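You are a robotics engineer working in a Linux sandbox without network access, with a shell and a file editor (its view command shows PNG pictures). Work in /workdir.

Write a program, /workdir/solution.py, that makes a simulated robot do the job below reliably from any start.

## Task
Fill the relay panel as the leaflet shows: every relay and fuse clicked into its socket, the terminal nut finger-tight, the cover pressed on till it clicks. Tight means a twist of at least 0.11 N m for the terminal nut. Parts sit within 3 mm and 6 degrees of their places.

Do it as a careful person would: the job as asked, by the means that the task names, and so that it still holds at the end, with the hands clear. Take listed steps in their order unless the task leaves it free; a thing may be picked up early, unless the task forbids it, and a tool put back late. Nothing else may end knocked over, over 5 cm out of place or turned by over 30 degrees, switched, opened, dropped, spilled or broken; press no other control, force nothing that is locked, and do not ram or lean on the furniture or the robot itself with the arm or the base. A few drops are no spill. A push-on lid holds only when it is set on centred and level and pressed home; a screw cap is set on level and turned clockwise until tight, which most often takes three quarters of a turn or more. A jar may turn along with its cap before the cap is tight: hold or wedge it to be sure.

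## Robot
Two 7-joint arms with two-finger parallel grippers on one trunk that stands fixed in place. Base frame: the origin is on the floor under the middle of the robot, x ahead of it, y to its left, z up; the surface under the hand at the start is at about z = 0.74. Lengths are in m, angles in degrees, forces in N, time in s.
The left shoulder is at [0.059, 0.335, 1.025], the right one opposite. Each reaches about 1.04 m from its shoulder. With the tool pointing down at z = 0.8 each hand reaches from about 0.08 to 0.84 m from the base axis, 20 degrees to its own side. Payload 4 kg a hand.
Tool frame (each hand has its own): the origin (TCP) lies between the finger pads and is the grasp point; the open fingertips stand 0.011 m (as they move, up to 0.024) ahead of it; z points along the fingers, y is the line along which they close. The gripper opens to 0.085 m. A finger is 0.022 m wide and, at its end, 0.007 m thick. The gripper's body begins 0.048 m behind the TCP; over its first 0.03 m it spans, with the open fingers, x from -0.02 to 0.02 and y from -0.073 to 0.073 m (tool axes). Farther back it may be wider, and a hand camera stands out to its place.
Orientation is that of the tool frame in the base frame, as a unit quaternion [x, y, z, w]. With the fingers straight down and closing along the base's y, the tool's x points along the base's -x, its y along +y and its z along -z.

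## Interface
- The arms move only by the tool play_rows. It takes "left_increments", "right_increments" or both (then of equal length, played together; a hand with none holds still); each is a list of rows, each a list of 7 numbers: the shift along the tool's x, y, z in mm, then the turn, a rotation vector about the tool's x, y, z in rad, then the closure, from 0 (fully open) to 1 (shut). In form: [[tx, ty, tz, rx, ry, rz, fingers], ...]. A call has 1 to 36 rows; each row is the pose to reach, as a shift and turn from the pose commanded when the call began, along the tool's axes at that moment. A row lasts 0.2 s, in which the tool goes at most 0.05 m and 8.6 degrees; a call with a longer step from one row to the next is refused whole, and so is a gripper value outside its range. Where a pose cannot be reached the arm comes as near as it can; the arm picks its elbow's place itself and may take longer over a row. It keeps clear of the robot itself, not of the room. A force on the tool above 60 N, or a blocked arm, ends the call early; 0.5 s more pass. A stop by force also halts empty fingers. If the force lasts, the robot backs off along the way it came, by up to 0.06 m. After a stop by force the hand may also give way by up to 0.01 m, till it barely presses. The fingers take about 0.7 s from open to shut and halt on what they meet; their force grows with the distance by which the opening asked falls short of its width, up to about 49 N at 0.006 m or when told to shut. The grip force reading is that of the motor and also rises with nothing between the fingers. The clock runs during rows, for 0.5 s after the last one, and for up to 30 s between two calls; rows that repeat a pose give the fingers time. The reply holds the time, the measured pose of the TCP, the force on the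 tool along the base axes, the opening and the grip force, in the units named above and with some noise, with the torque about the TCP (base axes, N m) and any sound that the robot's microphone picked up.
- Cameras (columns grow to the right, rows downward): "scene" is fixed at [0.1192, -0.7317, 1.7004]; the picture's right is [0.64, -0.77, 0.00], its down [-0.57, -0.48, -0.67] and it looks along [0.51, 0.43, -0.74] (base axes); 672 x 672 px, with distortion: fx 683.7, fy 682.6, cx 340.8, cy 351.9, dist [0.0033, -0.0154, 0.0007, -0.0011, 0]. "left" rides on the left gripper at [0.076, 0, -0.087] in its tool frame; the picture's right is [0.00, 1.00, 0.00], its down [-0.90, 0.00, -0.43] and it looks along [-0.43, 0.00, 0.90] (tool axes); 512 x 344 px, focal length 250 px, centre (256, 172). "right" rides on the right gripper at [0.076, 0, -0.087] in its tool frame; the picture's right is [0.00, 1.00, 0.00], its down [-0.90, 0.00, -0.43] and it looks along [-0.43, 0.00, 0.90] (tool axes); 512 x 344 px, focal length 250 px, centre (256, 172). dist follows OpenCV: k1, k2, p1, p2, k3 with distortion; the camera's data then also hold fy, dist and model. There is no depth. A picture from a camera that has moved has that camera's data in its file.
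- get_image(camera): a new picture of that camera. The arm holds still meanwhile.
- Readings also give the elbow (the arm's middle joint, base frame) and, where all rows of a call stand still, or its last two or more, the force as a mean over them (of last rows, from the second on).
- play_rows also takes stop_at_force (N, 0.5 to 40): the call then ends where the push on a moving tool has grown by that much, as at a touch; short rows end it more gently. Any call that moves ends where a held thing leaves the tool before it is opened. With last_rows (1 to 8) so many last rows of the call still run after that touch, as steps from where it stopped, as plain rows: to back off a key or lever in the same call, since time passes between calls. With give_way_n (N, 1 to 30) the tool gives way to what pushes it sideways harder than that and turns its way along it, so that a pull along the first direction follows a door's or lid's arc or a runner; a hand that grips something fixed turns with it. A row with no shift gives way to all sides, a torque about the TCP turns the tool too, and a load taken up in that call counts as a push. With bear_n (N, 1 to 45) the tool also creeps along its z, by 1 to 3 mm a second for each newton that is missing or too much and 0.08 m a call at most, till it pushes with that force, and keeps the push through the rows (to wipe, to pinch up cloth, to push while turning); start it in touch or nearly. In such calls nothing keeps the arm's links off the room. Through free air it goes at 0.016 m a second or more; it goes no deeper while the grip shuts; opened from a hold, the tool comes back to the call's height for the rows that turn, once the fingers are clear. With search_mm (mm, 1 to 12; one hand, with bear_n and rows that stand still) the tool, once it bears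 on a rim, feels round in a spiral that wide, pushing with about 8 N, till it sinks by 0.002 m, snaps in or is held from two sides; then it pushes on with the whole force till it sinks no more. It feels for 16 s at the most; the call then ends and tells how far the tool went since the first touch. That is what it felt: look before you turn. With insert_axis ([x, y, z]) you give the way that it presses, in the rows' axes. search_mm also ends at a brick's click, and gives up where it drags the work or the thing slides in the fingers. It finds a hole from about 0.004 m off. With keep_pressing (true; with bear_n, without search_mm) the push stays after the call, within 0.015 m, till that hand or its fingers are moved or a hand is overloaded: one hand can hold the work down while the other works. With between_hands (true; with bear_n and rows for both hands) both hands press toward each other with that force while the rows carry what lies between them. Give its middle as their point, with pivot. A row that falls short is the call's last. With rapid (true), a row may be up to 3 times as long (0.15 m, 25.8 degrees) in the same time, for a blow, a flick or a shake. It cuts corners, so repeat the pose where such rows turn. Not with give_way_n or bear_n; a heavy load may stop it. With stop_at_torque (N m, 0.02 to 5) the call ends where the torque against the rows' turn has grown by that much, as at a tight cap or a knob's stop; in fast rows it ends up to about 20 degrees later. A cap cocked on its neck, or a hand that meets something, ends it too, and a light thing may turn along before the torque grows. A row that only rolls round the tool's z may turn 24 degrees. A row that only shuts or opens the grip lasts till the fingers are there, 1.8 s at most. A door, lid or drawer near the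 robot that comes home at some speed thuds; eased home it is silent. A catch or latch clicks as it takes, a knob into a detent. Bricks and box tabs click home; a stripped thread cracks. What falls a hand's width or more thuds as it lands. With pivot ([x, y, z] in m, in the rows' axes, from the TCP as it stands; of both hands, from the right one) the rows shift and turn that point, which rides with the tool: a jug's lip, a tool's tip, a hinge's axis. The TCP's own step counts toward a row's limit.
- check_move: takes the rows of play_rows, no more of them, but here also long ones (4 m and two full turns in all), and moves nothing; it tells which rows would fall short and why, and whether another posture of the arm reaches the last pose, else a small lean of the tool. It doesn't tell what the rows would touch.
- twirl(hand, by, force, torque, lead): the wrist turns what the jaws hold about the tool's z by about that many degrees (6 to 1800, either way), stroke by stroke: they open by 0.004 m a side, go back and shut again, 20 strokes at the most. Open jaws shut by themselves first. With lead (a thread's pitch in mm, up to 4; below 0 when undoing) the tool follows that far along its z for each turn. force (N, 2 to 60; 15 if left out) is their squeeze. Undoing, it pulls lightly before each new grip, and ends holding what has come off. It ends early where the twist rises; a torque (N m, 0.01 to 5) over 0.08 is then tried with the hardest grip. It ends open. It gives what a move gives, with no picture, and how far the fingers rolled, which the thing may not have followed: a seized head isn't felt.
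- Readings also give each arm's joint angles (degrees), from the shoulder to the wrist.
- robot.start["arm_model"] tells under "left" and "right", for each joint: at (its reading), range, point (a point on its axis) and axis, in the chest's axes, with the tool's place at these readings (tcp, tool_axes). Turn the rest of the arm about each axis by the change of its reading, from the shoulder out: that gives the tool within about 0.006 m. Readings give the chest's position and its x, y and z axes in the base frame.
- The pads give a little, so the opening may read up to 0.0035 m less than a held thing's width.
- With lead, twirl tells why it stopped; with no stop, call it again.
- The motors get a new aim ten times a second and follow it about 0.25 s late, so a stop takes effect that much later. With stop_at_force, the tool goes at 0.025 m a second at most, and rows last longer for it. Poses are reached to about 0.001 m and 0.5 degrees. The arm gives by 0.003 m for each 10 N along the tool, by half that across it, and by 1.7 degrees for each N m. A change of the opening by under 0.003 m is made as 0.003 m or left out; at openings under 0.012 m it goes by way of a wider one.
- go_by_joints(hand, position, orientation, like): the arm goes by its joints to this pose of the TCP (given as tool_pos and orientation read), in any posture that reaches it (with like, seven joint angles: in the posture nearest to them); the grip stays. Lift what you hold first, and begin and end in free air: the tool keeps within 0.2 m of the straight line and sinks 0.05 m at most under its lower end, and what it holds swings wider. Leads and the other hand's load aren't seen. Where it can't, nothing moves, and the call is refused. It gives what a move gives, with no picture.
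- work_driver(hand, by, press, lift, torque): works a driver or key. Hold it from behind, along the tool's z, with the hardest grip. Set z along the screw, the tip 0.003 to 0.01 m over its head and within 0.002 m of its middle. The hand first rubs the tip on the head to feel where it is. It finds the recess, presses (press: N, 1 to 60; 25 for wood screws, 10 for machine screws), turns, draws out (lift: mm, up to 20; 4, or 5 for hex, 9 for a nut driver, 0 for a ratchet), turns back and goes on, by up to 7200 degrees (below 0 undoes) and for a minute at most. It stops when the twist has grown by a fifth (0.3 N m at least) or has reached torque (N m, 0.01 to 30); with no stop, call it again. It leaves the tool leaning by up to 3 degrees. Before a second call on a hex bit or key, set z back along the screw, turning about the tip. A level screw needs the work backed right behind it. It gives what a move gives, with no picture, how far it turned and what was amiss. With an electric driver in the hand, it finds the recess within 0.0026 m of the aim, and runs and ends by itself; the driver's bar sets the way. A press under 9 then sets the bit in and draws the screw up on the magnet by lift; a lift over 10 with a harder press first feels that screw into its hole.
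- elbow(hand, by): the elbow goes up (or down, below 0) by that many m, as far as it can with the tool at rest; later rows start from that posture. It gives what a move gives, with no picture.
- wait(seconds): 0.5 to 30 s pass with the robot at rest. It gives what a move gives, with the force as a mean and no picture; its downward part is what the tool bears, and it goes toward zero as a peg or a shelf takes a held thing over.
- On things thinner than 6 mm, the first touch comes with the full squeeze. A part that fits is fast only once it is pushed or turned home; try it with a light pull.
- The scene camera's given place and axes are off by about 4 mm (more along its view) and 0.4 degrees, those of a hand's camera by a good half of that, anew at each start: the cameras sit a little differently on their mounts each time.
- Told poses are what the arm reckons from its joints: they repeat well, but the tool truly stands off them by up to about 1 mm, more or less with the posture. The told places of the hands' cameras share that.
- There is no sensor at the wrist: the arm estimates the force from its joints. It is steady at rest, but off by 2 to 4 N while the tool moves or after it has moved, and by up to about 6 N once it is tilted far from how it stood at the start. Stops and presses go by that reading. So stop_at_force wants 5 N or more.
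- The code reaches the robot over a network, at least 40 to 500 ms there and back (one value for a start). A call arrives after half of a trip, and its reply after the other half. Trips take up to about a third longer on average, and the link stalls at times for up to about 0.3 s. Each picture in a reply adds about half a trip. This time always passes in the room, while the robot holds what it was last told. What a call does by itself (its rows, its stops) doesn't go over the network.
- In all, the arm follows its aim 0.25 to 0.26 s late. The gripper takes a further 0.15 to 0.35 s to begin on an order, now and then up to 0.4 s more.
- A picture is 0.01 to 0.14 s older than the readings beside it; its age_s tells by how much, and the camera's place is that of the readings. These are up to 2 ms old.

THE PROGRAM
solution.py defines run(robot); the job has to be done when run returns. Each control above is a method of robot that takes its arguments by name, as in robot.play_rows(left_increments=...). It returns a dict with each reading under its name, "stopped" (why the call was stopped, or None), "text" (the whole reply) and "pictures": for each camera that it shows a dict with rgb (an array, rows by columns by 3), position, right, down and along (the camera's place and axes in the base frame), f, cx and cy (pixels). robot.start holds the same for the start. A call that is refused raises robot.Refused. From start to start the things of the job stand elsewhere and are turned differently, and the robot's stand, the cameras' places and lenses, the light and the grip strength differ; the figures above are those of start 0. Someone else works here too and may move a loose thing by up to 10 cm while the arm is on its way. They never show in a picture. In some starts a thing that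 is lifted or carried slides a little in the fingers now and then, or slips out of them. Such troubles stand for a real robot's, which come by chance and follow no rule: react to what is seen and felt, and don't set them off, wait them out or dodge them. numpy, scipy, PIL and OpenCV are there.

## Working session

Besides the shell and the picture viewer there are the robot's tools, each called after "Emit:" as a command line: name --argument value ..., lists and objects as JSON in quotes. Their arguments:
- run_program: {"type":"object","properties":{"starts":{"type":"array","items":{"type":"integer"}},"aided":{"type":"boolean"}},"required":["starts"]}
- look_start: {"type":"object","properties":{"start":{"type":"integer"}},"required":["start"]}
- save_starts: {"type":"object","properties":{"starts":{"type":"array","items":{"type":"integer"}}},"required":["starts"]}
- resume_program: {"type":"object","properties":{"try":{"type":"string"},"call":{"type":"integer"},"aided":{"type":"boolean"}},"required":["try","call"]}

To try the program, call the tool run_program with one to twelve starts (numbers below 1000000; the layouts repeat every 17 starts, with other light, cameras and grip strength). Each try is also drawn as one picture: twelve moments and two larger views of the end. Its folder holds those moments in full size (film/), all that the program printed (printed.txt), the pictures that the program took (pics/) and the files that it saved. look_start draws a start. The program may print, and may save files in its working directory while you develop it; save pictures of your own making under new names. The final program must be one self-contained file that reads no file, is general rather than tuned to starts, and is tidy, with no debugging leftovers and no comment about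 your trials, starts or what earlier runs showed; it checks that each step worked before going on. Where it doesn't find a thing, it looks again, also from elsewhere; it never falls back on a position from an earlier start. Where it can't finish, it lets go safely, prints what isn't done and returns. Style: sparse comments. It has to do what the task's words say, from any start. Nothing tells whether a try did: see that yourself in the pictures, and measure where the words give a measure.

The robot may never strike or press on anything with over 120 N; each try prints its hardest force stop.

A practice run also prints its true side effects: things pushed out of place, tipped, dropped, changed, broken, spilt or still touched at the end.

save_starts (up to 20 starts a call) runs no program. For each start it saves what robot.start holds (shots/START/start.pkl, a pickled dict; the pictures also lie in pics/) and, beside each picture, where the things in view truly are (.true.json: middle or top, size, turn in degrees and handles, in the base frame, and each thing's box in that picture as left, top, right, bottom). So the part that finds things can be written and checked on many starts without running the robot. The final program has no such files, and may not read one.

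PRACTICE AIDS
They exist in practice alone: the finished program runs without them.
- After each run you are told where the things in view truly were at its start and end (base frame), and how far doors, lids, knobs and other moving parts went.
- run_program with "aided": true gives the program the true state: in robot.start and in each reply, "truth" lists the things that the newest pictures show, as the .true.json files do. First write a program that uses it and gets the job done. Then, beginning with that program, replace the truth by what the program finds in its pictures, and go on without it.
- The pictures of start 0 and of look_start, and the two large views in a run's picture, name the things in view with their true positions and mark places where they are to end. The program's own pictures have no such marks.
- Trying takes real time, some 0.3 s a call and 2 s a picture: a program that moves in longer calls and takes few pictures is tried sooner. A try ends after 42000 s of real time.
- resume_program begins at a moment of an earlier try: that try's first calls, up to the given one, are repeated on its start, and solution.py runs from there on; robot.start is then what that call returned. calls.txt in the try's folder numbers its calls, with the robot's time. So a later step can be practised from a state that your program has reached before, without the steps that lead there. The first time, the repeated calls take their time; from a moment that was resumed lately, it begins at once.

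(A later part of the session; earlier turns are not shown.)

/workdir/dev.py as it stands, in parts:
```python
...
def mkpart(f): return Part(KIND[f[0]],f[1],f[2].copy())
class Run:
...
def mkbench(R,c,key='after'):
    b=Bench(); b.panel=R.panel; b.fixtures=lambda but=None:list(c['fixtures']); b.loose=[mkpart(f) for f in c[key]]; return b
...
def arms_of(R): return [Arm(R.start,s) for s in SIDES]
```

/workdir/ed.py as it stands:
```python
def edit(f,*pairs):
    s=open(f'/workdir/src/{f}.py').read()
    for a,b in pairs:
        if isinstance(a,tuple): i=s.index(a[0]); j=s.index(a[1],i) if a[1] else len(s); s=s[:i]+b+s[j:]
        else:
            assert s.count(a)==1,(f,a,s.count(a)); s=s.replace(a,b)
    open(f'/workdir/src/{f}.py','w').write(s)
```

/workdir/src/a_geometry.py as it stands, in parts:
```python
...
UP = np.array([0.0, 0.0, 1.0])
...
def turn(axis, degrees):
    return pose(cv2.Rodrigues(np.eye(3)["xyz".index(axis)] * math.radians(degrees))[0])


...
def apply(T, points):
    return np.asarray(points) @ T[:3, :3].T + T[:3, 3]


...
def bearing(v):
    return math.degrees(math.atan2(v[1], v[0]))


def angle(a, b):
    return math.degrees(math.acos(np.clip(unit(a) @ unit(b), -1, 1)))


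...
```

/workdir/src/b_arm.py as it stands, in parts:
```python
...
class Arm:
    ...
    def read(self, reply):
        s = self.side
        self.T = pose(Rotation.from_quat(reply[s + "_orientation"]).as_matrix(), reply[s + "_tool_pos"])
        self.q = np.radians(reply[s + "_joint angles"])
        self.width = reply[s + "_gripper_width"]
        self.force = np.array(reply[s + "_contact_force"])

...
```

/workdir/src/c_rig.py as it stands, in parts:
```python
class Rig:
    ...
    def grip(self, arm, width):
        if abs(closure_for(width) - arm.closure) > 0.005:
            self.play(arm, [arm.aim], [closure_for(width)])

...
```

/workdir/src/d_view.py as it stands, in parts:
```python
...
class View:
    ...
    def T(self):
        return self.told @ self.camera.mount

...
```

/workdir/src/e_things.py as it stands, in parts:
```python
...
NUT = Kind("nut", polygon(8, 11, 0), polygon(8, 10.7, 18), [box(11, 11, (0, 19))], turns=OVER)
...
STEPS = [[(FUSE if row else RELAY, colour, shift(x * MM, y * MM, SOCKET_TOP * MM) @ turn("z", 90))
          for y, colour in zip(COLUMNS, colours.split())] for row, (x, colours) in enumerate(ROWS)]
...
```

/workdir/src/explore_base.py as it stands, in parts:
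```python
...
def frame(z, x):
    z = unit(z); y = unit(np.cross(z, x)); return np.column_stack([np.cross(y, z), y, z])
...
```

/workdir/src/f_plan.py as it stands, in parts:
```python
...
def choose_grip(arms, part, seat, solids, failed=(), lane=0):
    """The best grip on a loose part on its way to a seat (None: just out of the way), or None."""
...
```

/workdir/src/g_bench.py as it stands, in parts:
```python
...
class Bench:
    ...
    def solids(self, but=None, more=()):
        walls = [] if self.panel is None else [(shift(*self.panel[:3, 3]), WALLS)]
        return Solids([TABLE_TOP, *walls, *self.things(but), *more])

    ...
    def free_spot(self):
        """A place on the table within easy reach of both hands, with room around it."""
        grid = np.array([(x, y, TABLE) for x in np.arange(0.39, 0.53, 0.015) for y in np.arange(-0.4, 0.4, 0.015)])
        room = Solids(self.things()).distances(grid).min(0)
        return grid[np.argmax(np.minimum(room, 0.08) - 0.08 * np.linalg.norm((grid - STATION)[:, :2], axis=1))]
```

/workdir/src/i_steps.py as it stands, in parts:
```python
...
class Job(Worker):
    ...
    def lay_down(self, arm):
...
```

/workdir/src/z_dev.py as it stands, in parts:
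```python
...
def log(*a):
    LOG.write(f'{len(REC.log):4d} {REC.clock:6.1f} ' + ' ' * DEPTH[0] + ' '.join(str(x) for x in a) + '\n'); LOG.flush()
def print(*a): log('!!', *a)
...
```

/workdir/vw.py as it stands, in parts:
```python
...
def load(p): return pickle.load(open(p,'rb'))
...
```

```bash
cd /workdir; cat > t.py <<'E'
from dev import *
import re,os
rows=[]
for d in sorted(glob.glob('runs/0[12][0-9]_start*')):
    if not os.path.exists(d+'/log.txt') or not os.path.exists(d+'/record.pkl'): continue
    lines=open(d+'/log.txt').read().splitlines()
    idx=[k for k,l in enumerate(lines) if 'slipped out of' in l and not any('TEST' in m for m in lines[max(0,k-3):k]) and 'cover' not in l]
    if not idx: continue
    start,L=load(d+'/record.pkl')
    for k in idx:
        i=int(lines[k].split()[0]); side='left' if 'left hand' in lines[k] else 'right'
        j=next((j for j in range(i-1,max(0,i-8),-1) if not isinstance(L[j][2],str) and 'left the tool' in (L[j][2].get('stopped') or '')),None)
        if j is None: continue
        p=np.array(L[j][2][side+'_tool_pos']); name=re.search(r'the (.*) slipped',lines[k]).group(1)
        nxt=[l for l in lines[k:k+25] if 'plan -> '+name in l]
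        at=[np.array(re.search(r'at \[([^\]]*)\]',l).group(1).split(),float) for l in nxt]
        dd=min([np.linalg.norm((a-p)[:2]) for a in at],default=np.nan)
        rows.append((p[0],p[1],p[2],dd,L[j][0]=='go_by_joints','relay' in name))
A=np.array(rows,float); print(len(A))
for lo,hi in((.7,.8),(.8,.83),(.83,.86),(.86,.9),(.9,1.2)):
    m=(A[:,2]>=lo)&(A[:,2]<hi); print(lo,m.sum(),'joint',A[m,4].sum(),'d',np.round(np.sort(A[m,3])*100))
print(np.sort(A[:,0]).round(2))
E
OMP_NUM_THREADS=1 python t.py
```

```text
79
0.7 0 joint 0.0 d []
0.8 20 joint 19.0 d [ 0.  0.  1.  1.  1.  1.  2.  2.  2.  3.  4.  6.  7.  9. 10. 11. 11. 15. 15. 23.]
0.83 19 joint 17.0 d [ 1.  2.  2.  4.  4.  4.  5.  5.  5.  6.  6.  6.  6.  7.  7.  9.  9. 18. nan]
0.86 24 joint 22.0 d [ 1.  2.  2.  4.  5.  5.  5.  6.  6.  7.  7.  8.  9.  9. 16. 17. 17. 23. 23. 24. 28. 46. 47. nan]
0.9 16 joint 13.0 d [ 2.  5.  5.  7.  8.  8.  9. 10. 10. 10. 13. 20. 20. 21. 28. 31.]
[0.32 0.34 0.36 0.36 0.37 0.37 0.37 0.37 0.38 0.39 0.39 0.39 0.39 0.4  0.41 0.41 0.41 0.41 0.42 0.42 0.42 0.42 0.43 0.43 0.43 0.43 0.43 0.43 0.43 0.44 0.45 0.45 0.46 0.46 0.46 0.46 0.46 0.46 0.46
 0.46 0.47 0.47 0.47 0.47 0.49 0.49 0.49 0.49 0.5  0.51 0.51 0.51 0.51 0.51 0.53 0.53 0.54 0.55 0.56 0.56 0.56 0.57 0.59 0.59 0.59 0.59 0.6  0.61 0.61 0.62 0.63 0.65 0.66 0.67 0.67 0.67 0.68 0.7
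 0.7 ]
```

View /workdir/start0/pics/000_scene.png

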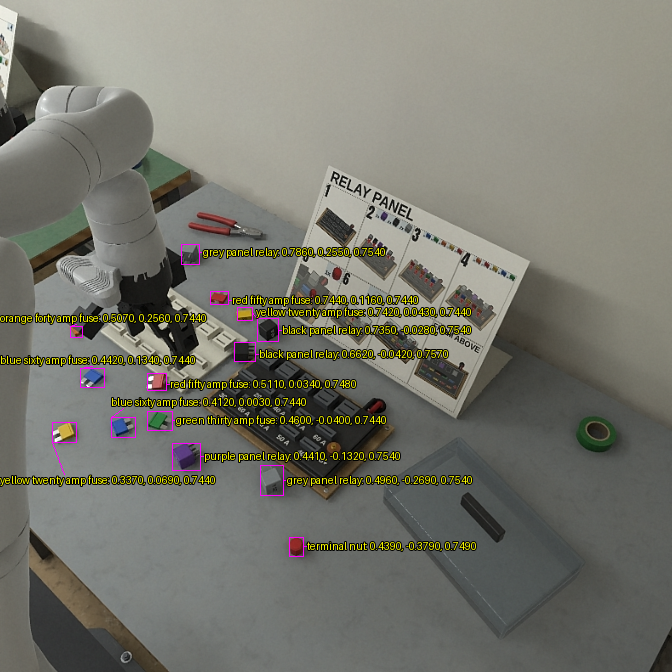

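```bash
cd /workdir && cp -r src src_bak7 && cat > t.py <<'E'
from ed import edit
edit('f_plan',("""                if kind is NUT:
                    cost += max(0, abs(pitch) - tipped) / 12 if frame[2, 2] > 0.5 else 2.5
""","""                if kind is NUT:
                    rights_it = max(0, abs(pitch) - tipped) / 12 - 2.5 * (tipped > 0)
                    cost += rights_it if frame[2, 2] > 0.5 else 2.5
"""))
edit('i_steps',("""        if grip.purpose == "move":
            self.lay_down(arm)
""","""        if grip.purpose == "move":
            self.failed.append(T)
            self.lay_down(arm)
"""))
E
cat ed.py | head -20; python t.py; cat > t.py <<'E'
from dev import *
for name,i in (('023_start11',1554),('023_start11',1573),('023_start11',2384),('023_start9',2365),('023_start13',3738),('022_start11',9999),('022_start13',9999)):
    R=Run(name); cs=[c for c in R.cases if c['tag']=='update' and c['views'][-1]<=i and any(f[0]=='nut' and np.linalg.norm(mkpart(f).at-c['around'])<.03 for f in c['after'])]; c=cs[-1]
    b=mkbench(R,c); arms=arms_of(R); p=[q for q in b.loose if q.kind is NUT][0]
    seat=b.panel@[pl for k,_,pl in STEPS[-2]][0]
    g=choose_grip(arms,p,seat,b.solids(p),[],bearing(b.panel[:3,0]))
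    print(name,p.at.round(3),round(angle(p.T[:3,2],UP)),g and (g.arm.side,g.purpose,round(g.cost,1),round(g.width*1e3),round(angle((p.T@g.F)[:3,2],-UP)),round(angle(g.F[:3,2],-UP))))
# lying / inverted nut at the free spot, all headings
p0=p; spot=b.free_spot(); out=[]
for tilt in (90,180,0):
  for yaw in range(0,360,30 if tilt==90 else 120):
    A=turn('z',yaw)@turn('y',tilt); pts=apply(A,NUT.tips); A[:3,3]=spot-apply(A,NUT.middle)*(1,1,0)-pts[:,2].min()*UP
    p.T=A; g=choose_grip(arms,p,seat,b.solids(p),[],0); out.append((tilt,yaw,g.purpose,round(g.cost,1),round(g.width*1e3),round(angle(g.F[:3,2],-UP))))
print(out)
E
OMP_NUM_THREADS=1 python t.py
```

```text
def edit(f,*pairs):
    s=open(f'/workdir/src/{f}.py').read()
    for a,b in pairs:
        if isinstance(a,tuple): i=s.index(a[0]); j=s.index(a[1],i) if a[1] else len(s); s=s[:i]+b+s[j:]
        else:
            assert s.count(a)==1,(f,a,s.count(a)); s=s.replace(a,b)
    open(f'/workdir/src/{f}.py','w').write(s)
023_start11 [ 0.513 -0.127  0.751] 88 ('right', 'move', np.float64(6.7), 22, 18, 70)
023_start11 [0.451 0.004 0.75 ] 92 ('left', 'move', np.float64(5.4), 22, 32, 60)
023_start11 [0.45  0.007 0.75 ] 90 ('right', 'move', np.float64(5.6), 22, 40, 50)
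023_start9 [0.45  0.005 0.75 ] 95 ('left', 'move', np.float64(5.4), 22, 35, 60)
023_start13 [0.466 0.005 0.75 ] 87 ('left', 'move', np.float64(5.5), 22, 37, 50)
022_start11 [ 0.532 -0.172  0.751] 85 ('right', 'move', np.float64(9.6), 19, 21, 85)
022_start13 [ 0.64  -0.166  0.781] 91 ('right', 'move', np.float64(8.8), 22, 0, 91)
[(90, 0, 'move', np.float64(5.4), 22, 60), (90, 30, 'move', np.float64(5.4), 22, 50), (90, 60, 'move', np.float64(5.5), 22, 50), (90, 90, 'move', np.float64(5.5), 22, 50), (90, 120, 'move', np.float64(5.5), 22, 50), (90, 150, 'move', np.float64(5.5), 22, 60), (90, 180, 'move', np.float64(5.4), 22, 50), (90, 210, 'move', np.float64(5.5), 22, 60), (90, 240, 'move', np.float64(5.5), 22, 50), (90, 270, 'move', np.float64(5.5), 22, 50), (90, 300, 'move', np.float64(5.5), 22, 50), (90, 330, 'move', np.float64(5.4), 22, 50), (180, 0, 'move', np.float64(5.5), 22, 140), (180, 120, 'move', np.float64(5.5), 22, 140), (180, 240, 'move', np.float64(5.5), 22, 140), (0, 0, 'seat', np.float64(0.5), 22, 0), (0, 120, 'seat', np.float64(0.5), 22, 0), (0, 240, 'seat', np.float64(0.5), 22, 0)]
```

```bash
cd /workdir && cat src/a_geometry.py src/b_arm.py
```

```text
"""Fills the relay panel: relays, middle fuse row, front fuse row, terminal nut, cover.

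A lying part is picked by one hand, taken over from its top by the other, and pressed into its socket.
Lengths are in metres. A part's frame has its origin on the seating face, z away from the blades, x along them.
"""
import functools
import itertools
import math
from collections import Counter
from contextlib import contextmanager, suppress
from dataclasses import dataclass, field, replace

import cv2
import numpy as np
from scipy import ndimage
from scipy.spatial.transform import Rotation

MM = 1e-3
UP = np.array([0.0, 0.0, 1.0])
SIDES = ("left", "right")


# ---------------------------------------------------------------- geometry

def pose(R=None, p=(0, 0, 0)):
    T = np.eye(4)
    if R is not None:
        T[:3, :3] = R
    T[:3, 3] = p
    return T


def shift(x=0.0, y=0.0, z=0.0):
    return pose(p=(x, y, z))


def turn(axis, degrees):
    return pose(cv2.Rodrigues(np.eye(3)["xyz".index(axis)] * math.radians(degrees))[0])


DOWN = turn("y", 180)


def twist(v):
    return pose(Rotation.from_rotvec(v[3:6]).as_matrix(), v[:3])


def untwist(T):
    return np.r_[T[:3, 3], Rotation.from_matrix(T[:3, :3]).as_rotvec()]


def inv(T):
    return pose(T[:3, :3].T, -T[:3, :3].T @ T[:3, 3])


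def apply(T, points):
    return np.asarray(points) @ T[:3, :3].T + T[:3, 3]


def unit(v):
    v = np.asarray(v, float)
    return v / (np.linalg.norm(v, axis=-1, keepdims=True) + 1e-12)


def axes(z, x):
    """Rotation with this z axis and its x axis as near to x as can be."""
    z = unit(z)
    y = unit(np.cross(z, x))
    return np.column_stack([np.cross(y, z), y, z])


def heading(degrees):
    return np.array([math.cos(math.radians(degrees)), math.sin(math.radians(degrees)), 0.0])


def bearing(v):
    return math.degrees(math.atan2(v[1], v[0]))


def angle(a, b):
    return math.degrees(math.acos(np.clip(unit(a) @ unit(b), -1, 1)))


def gap(A, B):
    """Distance and angle (degrees) between two poses."""
    v = untwist(inv(A) @ B)
    return np.linalg.norm(v[:3]), math.degrees(np.linalg.norm(v[3:]))


def between(A, B, step):
    """Poses along the straight way from A to B, at most a step and 7.5 degrees apart."""
    v = untwist(inv(A) @ B)
    n = max(1, math.ceil(np.linalg.norm(v[:3]) / step), math.ceil(np.linalg.norm(v[3:]) / 0.13))
    return [A @ twist(v * k / n) for k in range(1, n + 1)]


def downward(p, yaw):
    return pose(axes(-UP, heading(yaw)), p)


def box(x, y, z):
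    """Box as [low corner, high corner] from extents in mm; a single number is a half width."""
    return np.array([(-e, e) if np.isscalar(e) else sorted(e) for e in (x, y, z)], float).T * MM


def corners(b):
    return np.array(list(itertools.product(*b.T)))


def skin(b, step):
    """Points over the surface of a box."""
    lines = [np.linspace(lo, hi, max(2, math.ceil((hi - lo) / step) + 1)) for lo, hi in b.T]
    points = np.stack(np.meshgrid(*lines, indexing="ij"), -1).reshape(-1, 3)
    return points[((points == b[0]) | (points == b[1])).any(1)]


def hidden(points, eyes, b):
    """For each eye, which of the points lie behind or in a box."""
    low, high = b[0] + 0.6 * MM - points, b[1] - 0.6 * MM - points
    enter, leave = 0.0, 1.0
    for k in range(3):
        ray = 1 / (eyes[:, k, None] - points[:, k] + 1e-9)
        one, two = low[:, k] * ray, high[:, k] * ray
        enter, leave = np.maximum(enter, np.minimum(one, two)), np.minimum(leave, np.maximum(one, two))
    return enter < leave


def grown(b, by):
    return b + [[-by], [by]]


# ---------------------------------------------------------------- the hand's shape

OPEN = 85 * MM
WRIST = 309.5 * MM
CAMERA_AT = np.array([76, 0, -87]) * MM
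CAMERA_AXES = axes([-0.4305, 0, 0.9026], [0, 1, 0])
HAND_BOXES = [box(20, 76, (-100, -48)), box(40, 43, (-310, -95)), box((-56, -30), 19, (-122, -80)),
              box((68, 102), 16, (-120, -79)), box((38, 70), 8, (-128, -100)), box((36, 90), 46, (-163, -136)),
              box(62, 62, (-370, -250))]


def closure_for(width):
    return float(np.clip(1 - width / OPEN, 0, 1))


def tip(width):
    """How far the fingertips stand ahead of the TCP at this opening."""
    return math.sqrt(0.0570 ** 2 - (width / 2 - 0.005) ** 2) - 0.0326


def finger_boxes(width):
    w, t = width / 2 / MM, tip(width) / MM
    out = []
    for s in (-1, 1):
        out += [box(11, (s * w, s * (w + 7)), (t - 38, t)), box(7.5, (s * w, s * (w + 13.5)), (t - 40, t - 6)),
                box(15, (s * w, s * (w + 16)), (t - 50, t - 37)), box(19.5, (s * 0.7 * w, s * (w + 33)), (t - 72, t - 43))]
    return out


# ---------------------------------------------------------------- arms

class Trouble(Exception):
    """A step did not work; the caller may try again."""


class Refusal(Trouble):
    """The robot would not make a move, or not all of it, though it met nothing."""


class Stuck(Trouble):
    """Nothing more can be done about a part for now."""


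class Arm:
    def __init__(self, start, side):
        model = start["arm_model"][side]
        chest = pose(np.array(start["chest axes"], float).T, start["chest position"])
        self.side = side
        self.sign = 1 if side == "left" else -1
        self.zero = np.radians(model["at"])
        self.limits = np.radians(model["range"]) + np.radians([4, -4])
        self.limits[3, 0] = math.radians(16)
        self.points = apply(chest, model["point"])
        self.axes = unit(np.array(model["axis"]) @ chest[:3, :3].T)
        self.tool = chest @ pose(Rotation.from_matrix(np.array(model["tool_axes"]).T).as_matrix(), model["tcp"])
        self.skew = np.array([np.cross(np.eye(3), w) for w in self.axes])
        self.shoulder = self.points[1]
        self.read(start)
        self.aim = self.T.copy()
        self.closure = 0.0
        self.load = None
        self.span = 0.0
        self.camera = None

    def read(self, reply):
        s = self.side
        self.T = pose(Rotation.from_quat(reply[s + "_orientation"]).as_matrix(), reply[s + "_tool_pos"])
        self.q = np.radians(reply[s + "_joint angles"])
        self.width = reply[s + "_gripper_width"]
        self.force = np.array(reply[s + "_contact_force"])

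    def forward(self, q):
        """Tool pose, and the joints' places and axes."""
        d = (q - self.zero)[:, None, None]
        steps = np.eye(3) + np.sin(d) * self.skew + (1 - np.cos(d)) * (self.skew @ self.skew)
        R, t = np.eye(3), np.zeros(3)
        places, directions = np.empty((7, 3)), np.empty((7, 3))
        for i in range(7):
            places[i], directions[i] = R @ self.points[i] + t, R @ self.axes[i]
            R = R @ steps[i]
            t = places[i] - R @ self.points[i]
        return pose(R, t) @ self.tool, places, directions

    def in_range(self, T):
        wrist = T[:3, 3] - WRIST * T[:3, 2]
        own, other = np.linalg.norm(wrist - self.shoulder * [(1, 1, 1), (1, -1, 1)], axis=1)
        return 0.3 < own < 0.728 and other > 0.33 and own + other > 0.74

    def solve(self, T, seed=None):
        """Joint angles for a tool pose, elbow up or else nearest to the seed; None if out of reach."""
        if not self.in_range(T):
            return None
        if seed is not None:
            return self.descend(T, seed, None)
        swing = -self.sign * bearing(T[:3, 3] - WRIST * T[:3, 2] - self.shoulder)
        for elbow in (-30, 0, -60):
            rest = np.radians([swing - 0.42 * elbow, 40, elbow, 85, 10, 60, 0])
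            D = inv(self.forward(rest)[0]) @ T
            roll = math.atan2(D[1, 0] - D[0, 1], D[0, 0] + D[1, 1])
            rest[6] = roll * np.sign(self.axes[6] @ self.tool[:3, 2])
            q = self.descend(T, rest, rest[2])
            if q is not None:
                return q
        return None

    def descend(self, T, q, elbow):
        q = np.array(q, float)
        for i in range(30):
            F, places, directions = self.forward(q)
            error = np.r_[T[:3, 3] - F[:3, 3], 0.3 * cv2.Rodrigues(T[:3, :3] @ F[:3, :3].T)[0].ravel()]
            if np.linalg.norm(error) < 2e-4:
                if elbow is not None:
                    q[6] = (q[6] + np.pi) % (2 * np.pi) - np.pi
                return q if ((q > self.limits[:, 0]) & (q < self.limits[:, 1])).all() else None
            J = np.vstack([np.cross(directions, F[:3, 3] - places).T, 0.3 * directions.T])
            if elbow is not None:
                J, error = np.vstack([J, 0.1 * np.eye(7)[2]]), np.r_[error, 0.1 * (elbow - q[2])]
            step = J.T @ np.linalg.solve(J @ J.T + 1e-5 * np.eye(len(J)), error)
            q += step * min(1.0, 0.5 / max(1e-9, np.abs(step).max()))
            q[3] = max(q[3], 0.15)
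        return None
```

```bash
cd /workdir && cat src/d_view.py
```

```text
# ---------------------------------------------------------------- pictures

TABLE = 0.74
FIELD_ORIGIN, FIELD_STEP, FIELD_SIZE = np.array([0.20, -0.85]), 3 * MM, (280, 560)
# hue, its tolerance, and the saturation at which a pixel half belongs to the colour
HUES = {"red": (0, 9, 0.38), "orange": (20, 6.5, 0.45), "yellow": (46, 7, 0.45), "green": (131, 14, 0.3),
        "blue": (222, 14, 0.36), "purple": (267, 18, 0.28), "wood": (31, 5, 0.25)}


def ramp(x, zero, one):
    return np.clip((x - zero) / (one - zero), 0, 1)


def blur(image, sigma):
    return cv2.GaussianBlur(image, (0, 0), sigma)


def table_colour(pictures):
    """The commonest colour in these pictures, which serves as the camera's neutral grey."""
    pixels = np.concatenate([p["rgb"][:200:4, ::4].reshape(-1, 3) for p in pictures]) + 0.5
    colour = np.median(pixels, 0)
    for _ in range(4):
        ratio = pixels / colour
        level = ratio.mean(1)
        alike = (np.abs(ratio / level[:, None] - 1).max(1) < 0.05) & (np.abs(level - 1) < 0.25)
        if alike.sum() > 100:
            colour = np.median(pixels[alike], 0)
    return colour.astype(np.float32)


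@dataclass(eq=False)
class Camera:
    grey: np.ndarray
    mount: np.ndarray = field(default_factory=pose)


class View:
    """A picture with its camera, and the depth of the known things that may hide others in it."""

    def __init__(self, picture, camera):
        self.camera = camera
        self.told = pose(np.column_stack([picture["right"], picture["down"], picture["along"]]), picture["position"])
        self.f, self.centre = float(picture["f"]), np.array([picture["cx"], picture["cy"]], np.float32)
        self.rgb = blur(picture["rgb"].astype(np.float32) / camera.grey, 0.7)
        self.size = np.array(self.rgb.shape[1::-1])
        self.hue, self.saturation, self.value = cv2.split(cv2.cvtColor(self.rgb, cv2.COLOR_RGB2HSV))
        self.depth = np.full(self.rgb.shape[:2], 9.0, np.float32)
        self.changed = None
        gx, gy = cv2.Scharr(self.rgb, -1, 1, 0) / 32, cv2.Scharr(self.rgb, -1, 0, 1) / 32
        xx, yy, xy = (gx * gx).mean(2), (gy * gy).mean(2), (gx * gy).mean(2)
        slope = np.sqrt(xx + yy)
        strength = slope / (cv2.dilate(slope, np.ones((5, 5))) + 2.5 * np.median(slope) + 0.002)
        self.edges = np.dstack([xx - yy, 2 * xy]) * (strength / (xx + yy + 1e-12))[..., None]

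    @property
    def T(self):
        return self.told @ self.camera.mount

    @property
    def eye(self):
        return self.T[:3, 3]

    def project(self, points):
        local = apply(inv(self.T), points)
        return self.centre + self.f * local[..., :2] / np.maximum(local[..., 2:], 1e-3), local[..., 2]

    def place(self, X):
        """Pixels of camera-frame points (poses by 3 by points), and whether nothing known hides them."""
        depth = np.maximum(X[:, 2], 1e-3)
        u, v = self.centre[0] + self.f * X[:, 0] / depth, self.centre[1] + self.f * X[:, 1] / depth
        return u, v, depth < cv2.remap(self.depth, u, v, cv2.INTER_NEAREST) + 3 * MM

    def shows(self, point, border=12, slack=0.02):
        pixel, depth = self.project(point)
        if depth < 0.03 or (pixel < border).any() or (pixel > self.size - 1 - border).any():
            return False
        return depth < self.depth[int(pixel[1]), int(pixel[0])] + slack

    def block(self, T, boxes):
        C = inv(T) @ self.T
        for b in boxes:
            pixels, depth = self.project(apply(T, corners(b)))
            low, high = np.clip([pixels.min(0), pixels.max(0) + 2], 0, self.size).astype(int)
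            if depth.max() < 0.01 or (high <= low).any():
                continue
            u = ((np.arange(low[0], high[0]) - self.centre[0]) / self.f).astype(np.float32)
            v = ((np.arange(low[1], high[1]) - self.centre[1]) / self.f).astype(np.float32)[:, None]
            enter, leave = 0.01, 9.0
            for (x, y, z, origin), ends in zip(C[:3].tolist(), b.T.tolist()):
                ray = 1 / (x * u + y * v + z + 1e-7)
                one, two = (ends[0] - origin) * ray, (ends[1] - origin) * ray
                enter, leave = np.maximum(enter, np.minimum(one, two)), np.minimum(leave, np.maximum(one, two))
            window = self.depth[low[1]:high[1], low[0]:high[0]]
            np.minimum(window, np.where(enter < leave, enter, 9.0), out=window)

    def plane(self, z):
        """The homography from the cells of a level grid at this height over the table to the pixels."""
        K = np.array([[self.f, 0, self.centre[0]], [0, self.f, self.centre[1]], [0, 0, 1]])
        grid = np.array([[0, FIELD_STEP, FIELD_ORIGIN[0]], [FIELD_STEP, 0, FIELD_ORIGIN[1]], [0, 0, TABLE + z], [0, 0, 1]])
        return K @ inv(self.T)[:3] @ grid

    def compare(self, earlier, z):
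        """Notes what has changed, at about this height, since a view from the same place."""
        H = self.plane(z) @ np.linalg.inv(earlier.plane(z))
        before = cv2.warpPerspective(earlier.value, H, self.value.shape[::-1], borderMode=cv2.BORDER_REPLICATE)
        before, now = before * np.median(self.value / (before + 1e-3)) + 0.03, self.value + 0.03
        ratio = np.maximum(now / cv2.dilate(before, None), cv2.erode(before, None) / now)
        self.changed = cv2.morphologyEx(ramp(blur(ratio, 1), 1.05, 1.2), cv2.MORPH_CLOSE, np.ones((7, 7)))

    def mask(self, colour):
        """How far each pixel belongs to a colour, from 0 to 1."""
        if colour == "changed":
            return self.changed
        if colour in HUES:
            hue, tolerance, half = HUES[colour]
            off = np.abs((self.hue - hue + 180) % 360 - 180)
            return (ramp(off, 1.3 * tolerance, 0.7 * tolerance) * ramp(self.saturation, 0.6 * half, 1.4 * half)
                    * ramp(self.value, 0.25, 0.45))
        if colour == "black":
            return ramp(self.value, 0.68, 0.42) * ramp(self.saturation, 0.35, 0.2)
        tint = blur(self.rgb[..., 2] - self.rgb[..., 0], 1.5) / (blur(self.value, 1.5) + 0.05)
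        if colour == "cream":
            return ramp(tint, -0.03, -0.08) * ramp(self.saturation, 0.32, 0.22) * ramp(self.value, 0.9, 1.15)
        neutral = ramp(cv2.dilate(self.saturation, np.ones((5, 5))), 0.26, 0.18) * ramp(self.value, 0.45, 0.6)
        if colour == "glass":
            return ramp(tint, 0.02, 0.05) * neutral
        around = cv2.medianBlur(np.uint8(ramp(tint[::4, ::4], -0.01, 0.054) * 255), 31) / np.float32(4000) - 0.01
        return ramp(tint - cv2.resize(around, tint.shape[::-1]), 0.008, 0.028) * neutral

    def layers(self, colour, sigma):
        """Edge directions, and a colour's mask with its slope, blurred for a search within sigma pixels."""
        wide = math.hypot(sigma, 1.2)
        mask = blur(self.mask(colour), max(sigma, 0.8)) if colour else np.zeros_like(self.value)
        slope = [cv2.Scharr(mask, -1, *way) * (2.5 * wide / 32) for way in ((1, 0), (0, 1))]
        return np.dstack([blur(self.edges, sigma) * (wide / 1.2) ** 0.8, *slope]), mask


def votes(views, colour, heights):
    """For level grids over the table: how far the views show the colour there (up to 0.5) or another (-0.5)."""
    total, count = np.zeros((2, len(heights), *FIELD_SIZE), np.float32)
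    i, j = np.ogrid[:FIELD_SIZE[0], :FIELD_SIZE[1]]
    for view in views:
        image = np.dstack([view.mask(colour), view.depth])
        for k, H in enumerate(map(view.plane, heights)):
            seen = cv2.warpPerspective(image, H, FIELD_SIZE[::-1], flags=cv2.INTER_NEAREST | cv2.WARP_INVERSE_MAP)
            depth = np.float32(H[2, 0] * j + H[2, 2]) + np.float32(H[2, 1] * i)
            weight = (depth > 0.03) & (depth < seen[..., 1]) & (depth < 0.65)
            total[k] += (seen[..., 0] - 0.5) * weight
            count[k] += weight
    return total / (count + 0.5), count


def search_flat(views, probes, yaws):
    """Best pose on the table for probes: (colour, height, [(box, weight), ...]). Gives the pose and its score."""
    maps = [votes(views, colour, [z])[0][0] for colour, z, _ in probes]
    reach = math.ceil(max(np.linalg.norm(np.abs(b[:, :2]).max(0)) for *_, zones in probes for b, _ in zones) / FIELD_STEP)
    offsets = np.dstack([*np.mgrid[-reach:reach + 1, -reach:reach + 1] * FIELD_STEP, np.zeros((2 * reach + 1,) * 2)])
    best = (None, -np.inf)
    for yaw in yaws:
        local, score = apply(turn("z", -yaw), offsets)[..., :2], 0
        for share, (*_, zones) in zip(maps, probes):
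            inside = [((local >= b[0, :2]) & (local <= b[1, :2])).all(2) for b, _ in zones]
            kernel = sum(m * (weight / max(1, m.sum())) for m, (_, weight) in zip(inside, zones))
            score = score + cv2.filter2D(share, -1, kernel.astype(np.float32), borderType=cv2.BORDER_CONSTANT)
        if score.max() > best[1]:
            at = FIELD_ORIGIN + np.array(np.unravel_index(score.argmax(), FIELD_SIZE)) * FIELD_STEP
            best = (shift(*at, TABLE) @ turn("z", yaw), float(score.max()))
    return best


# ---------------------------------------------------------------- fitting shapes to pictures

def rectangle(half_x, half_y, z, x=0.0, y=0.0):
    return np.array([(x + i * half_x, y + j * half_y, z) for i, j in ((1, 1), (-1, 1), (-1, -1), (1, -1))]) * MM


def polygon(sides, radius, z, x=0.0, y=0.0):
    return np.array([heading((k + 0.5) * 360 / sides) * radius + (x, y, z) for k in range(sides)]) * MM


def loop(ring):
    return list(zip(ring, np.roll(ring, -1, 0)))


class Shape:
    """Sample points on the edges and faces of a convex body between two rings, and on wires that it may hide."""

    def __init__(self, low, high, wires=(), step=7 * MM):
        self.core = np.array([np.r_[low, high].min(0), np.r_[low, high].max(0)])
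        self.middle = self.core.mean(0)
        n = len(low)
        walls = [unit(np.cross(low[(k + 1) % n] - low[k], high[k] - low[k])) for k in range(n)]
        edges = [(*e, walls[k], -UP) for k, e in enumerate(loop(low))]
        edges += [(*e, walls[k], UP) for k, e in enumerate(loop(high))]
        edges += [(low[k], high[k], walls[k - 1], walls[k]) for k in range(n)]
        edges += [(a, b, 0 * UP, 0 * UP) for a, b in wires]
        rows = []
        for a, b, one, two in edges:
            length = np.linalg.norm(b - a)
            count = max(1, round(length / step))
            along = unit(np.cross(one, two)) if one.any() else unit(b - a)
            rows += [[*(a + (b - a) * (k + 0.5) / count), *along, *one, *two, length / count] for k in range(count)]
        rows = np.array(rows, np.float32)
        self.points, self.along, self.one, self.two, self.length = np.hsplit(rows, [3, 6, 9, 12])
        self.wire = ~self.one.any(1)
        self.inner = (self.middle + 0.55 * (np.r_[low, high] - self.middle)).astype(np.float32)

    def outline(self, view, poses):
        """The edge samples for each pose: camera place, pixel, image normal, weight, and side of the body (or 0)."""
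        C = (inv(view.T) @ poses).astype(np.float32)
        R, t = C[:, :3, :3], C[:, :3, 3:]
        eye = -(t.transpose(0, 2, 1) @ R)[:, 0]
        X = R @ self.points.T + t
        u, v, free = view.place(X)
        one, two = (eye @ n.T > (n * self.points).sum(1) for n in (self.one, self.two))
        front = one | two
        if self.wire.any():
            front[:, self.wire] = ~hidden(self.points[self.wire], eye, self.core)
        normal = np.cross(X, R @ self.along.T, axis=1)
        size = np.hypot(normal[:, 0], normal[:, 1]) + 1e-9
        weight = self.length.T * (front & free) * np.minimum(size / np.maximum(X[:, 2], 1e-3), 1)
        return X, u, v, normal[:, 0] / size, normal[:, 1] / size, weight, two.astype(np.float32) - one

    def evidence(self, view, layers, poses, tinted):
        """For each pose, how well the view bears it out, and the most that it could."""
        edges, mask = layers
        _, u, v, nx, ny, weight, rim = self.outline(view, poses)
        seen = cv2.remap(edges, u, v, cv2.INTER_LINEAR)
        score = seen[..., 0] * (nx * nx - ny * ny) + seen[..., 1] * 2 * nx * ny - 0.2
        score += tinted * (rim * (seen[..., 2] * nx + seen[..., 3] * ny) - 0.2 * np.abs(rim))
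        got, most = (weight * score).sum(1), (weight * (1 + tinted * np.abs(rim))).sum(1) * 0.8
        C = (inv(view.T) @ poses).astype(np.float32)
        u, v, free = view.place(C[:, :3, :3] @ self.inner.T + C[:, :3, 3:])
        share = 0.3 * tinted * self.length[~self.wire].sum() / len(self.inner)
        got += share * (free * (cv2.remap(mask, u, v, cv2.INTER_LINEAR) - 0.5)).sum(1)
        return got, most + 0.5 * share * free.sum(1)

    def matches(self, view, T, radius):
        """Picture edges near the samples: the samples' camera places, pixels per metre there, offsets and weights."""
        X, u, v, nx, ny, weight, _ = (a[0] for a in self.outline(view, T[None]))
        steps = np.linspace(-1, 1, 2 * math.ceil(3 * radius) + 3, dtype=np.float32) * (radius + 0.4)
        seen = cv2.remap(view.edges, u[:, None] + nx[:, None] * steps, v[:, None] + ny[:, None] * steps, cv2.INTER_CUBIC)
        line = seen[..., 0] * (nx * nx - ny * ny)[:, None] + seen[..., 1] * (2 * nx * ny)[:, None]
        before, here, after = line[:, :-2], line[:, 1:-1], line[:, 2:]
        merit = here * (here > before) * (here >= after) * np.exp(-(steps[1:-1] / radius) ** 2)
        at = np.arange(len(u)), merit.argmax(1)
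        bend = np.minimum(before[at] - 2 * here[at] + after[at], -1e-6)
        offset = steps[1:-1][at[1]] + (steps[1] - steps[0]) * 0.5 * (before[at] - after[at]) / bend
        good = (weight > 0) & (merit[at] > 0.15)
        X, nx, ny = X.T[good], nx[good], ny[good]
        slope = np.column_stack([nx, ny, -(nx * X[:, 0] + ny * X[:, 1]) / X[:, 2]]) * view.f / X[:, 2:]
        return X, slope, offset[good], (weight / self.length[:, 0] * here[at] ** 2)[good]


def sigmas(spread):
    return np.r_[np.multiply(spread[:3], MM), np.radians(spread[3:])]


def adjust(views, shapes, poses, spread, radii, cameras=(), frame=np.eye(3)):
    """Moves shapes, and the mounts of these cameras, till the shapes' edges lie on the pictures' edges.

    The spread (three mm, three degrees, along the frame's axes) tells how far a shape may be off."""
    poses = list(poses)
    scale = np.r_[np.tile(sigmas(spread), len(shapes)), np.tile(sigmas((2, 2, 2, 0.3, 0.3, 0.3)), len(cameras))]
    total = np.zeros(len(scale))
    for radius in radii:
        normal, pull = np.eye(len(scale)), -total
        for view, (k, shape) in itertools.product(views, enumerate(shapes)):
            X, slope, offset, weight = shape.matches(view, poses[k], radius)
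            J = np.zeros((len(X), len(scale)))
            arm, way = apply(view.T, X) - apply(poses[k], shape.middle), slope @ view.T[:3, :3].T
            J[:, 6 * k:6 * k + 6] = np.c_[way @ frame, np.cross(arm, way) @ frame]
            if view.camera in cameras:
                at = 6 * (len(shapes) + cameras.index(view.camera))
                J[:, at:at + 6] = -np.c_[slope, np.cross(X, slope)]
            weighted = (J * scale).T * (weight / (1 + (2 * offset / radius) ** 2))
            normal, pull = normal + weighted @ (J * scale), pull + weighted @ offset
        step = np.linalg.solve(normal, pull)
        total += step
        steps = (step * scale).reshape(-1, 6)
        for k, shape in enumerate(shapes):
            about = pose(frame, apply(poses[k], shape.middle))
            poses[k] = about @ twist(steps[k]) @ inv(about) @ poses[k]
        for camera, v in zip(cameras, steps[len(shapes):]):
            camera.mount = camera.mount @ twist(v)
    return poses


class Fit:
    """Searches the pose of a shape that agrees best with some views."""

    def __init__(self, views, colour, near, prior=None):
        self.views, self.colour, self.near, self.prior = views, colour, near, prior
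        self.tinted = {None: 0.0, "changed": 0.3, "grey": 0.4}.get(colour, 1.0)
        self.random = np.random.default_rng(0)
        self.cache = {}

    def layers(self, reach):
        if reach not in self.cache:
            self.cache[reach] = [v.layers(self.colour, max(0.5, reach * v.f / max(0.05, v.project(self.near)[1])))
                                 for v in self.views]
        return self.cache[reach]

    def weigh(self, shape, poses, reach):
        return np.sum([shape.evidence(view, layers, poses, self.tinted)
                       for view, layers in zip(self.views, self.layers(reach))], 0)

    def score(self, shape, poses, reach):
        got = self.weigh(shape, poses, reach)[0] / (0.6 * shape.length.sum() * len(self.views))
        return got - self.prior(poses) if self.prior else got

    def quality(self, shape, T):
        got, most = self.weigh(shape, T[None], 0)[:, 0]
        return float(got / (most + 0.1 * shape.length.sum()))

    def climb(self, shape, seeds, spread, reach, rounds=6, crowd=40, frame=None):
        """Improves each seed by trying poses around it; spread is (mm, mm, mm, degrees, degrees, degrees).

        Gives the poses, best first, and their scores."""
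        seeds = np.array(seeds)
        frame = np.eye(3) if frame is None else frame
        spread = sigmas(spread)
        rank = np.log(crowd / 5 + 0.5) - np.log(np.arange(1, crowd // 5 + 1))

        def moved(steps):
            steps = (steps * spread).reshape(len(seeds), -1, 2, 3) @ frame.T
            out = np.repeat(seeds[:, None], steps.shape[1], 1)
            turns = Rotation.from_rotvec(steps[:, :, 1].reshape(-1, 3)).as_matrix().reshape(*steps.shape[:2], 3, 3)
            out[..., :3, :3] = turns @ out[..., :3, :3]
            out[..., :3, 3] += steps[:, :, 0] + (seeds[:, None, :3, :3] - out[..., :3, :3]) @ shape.middle
            return out.reshape(-1, 4, 4)

        for k in range(rounds):
            steps = self.random.standard_normal((len(seeds), crowd // 2, 6)) * 0.3 ** (k / rounds)
            steps = np.concatenate([steps, -steps], 1)
            order = np.argsort(-self.score(shape, moved(steps), reach).reshape(len(seeds), -1))[:, :len(rank)]
            seeds = moved(rank / rank.sum() @ np.take_along_axis(steps, order[..., None], 1))
        scores = self.score(shape, seeds, reach)
        order = np.argsort(-scores)
        return seeds[order], scores[order]

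    def settle(self, shape, T, spread, reaches, frame=None):
        for k, reach in enumerate(reaches):
            T = self.climb(shape, [T], np.multiply(spread, 0.4 ** k), reach, 8, 60, frame)[0][0]
        return T
```

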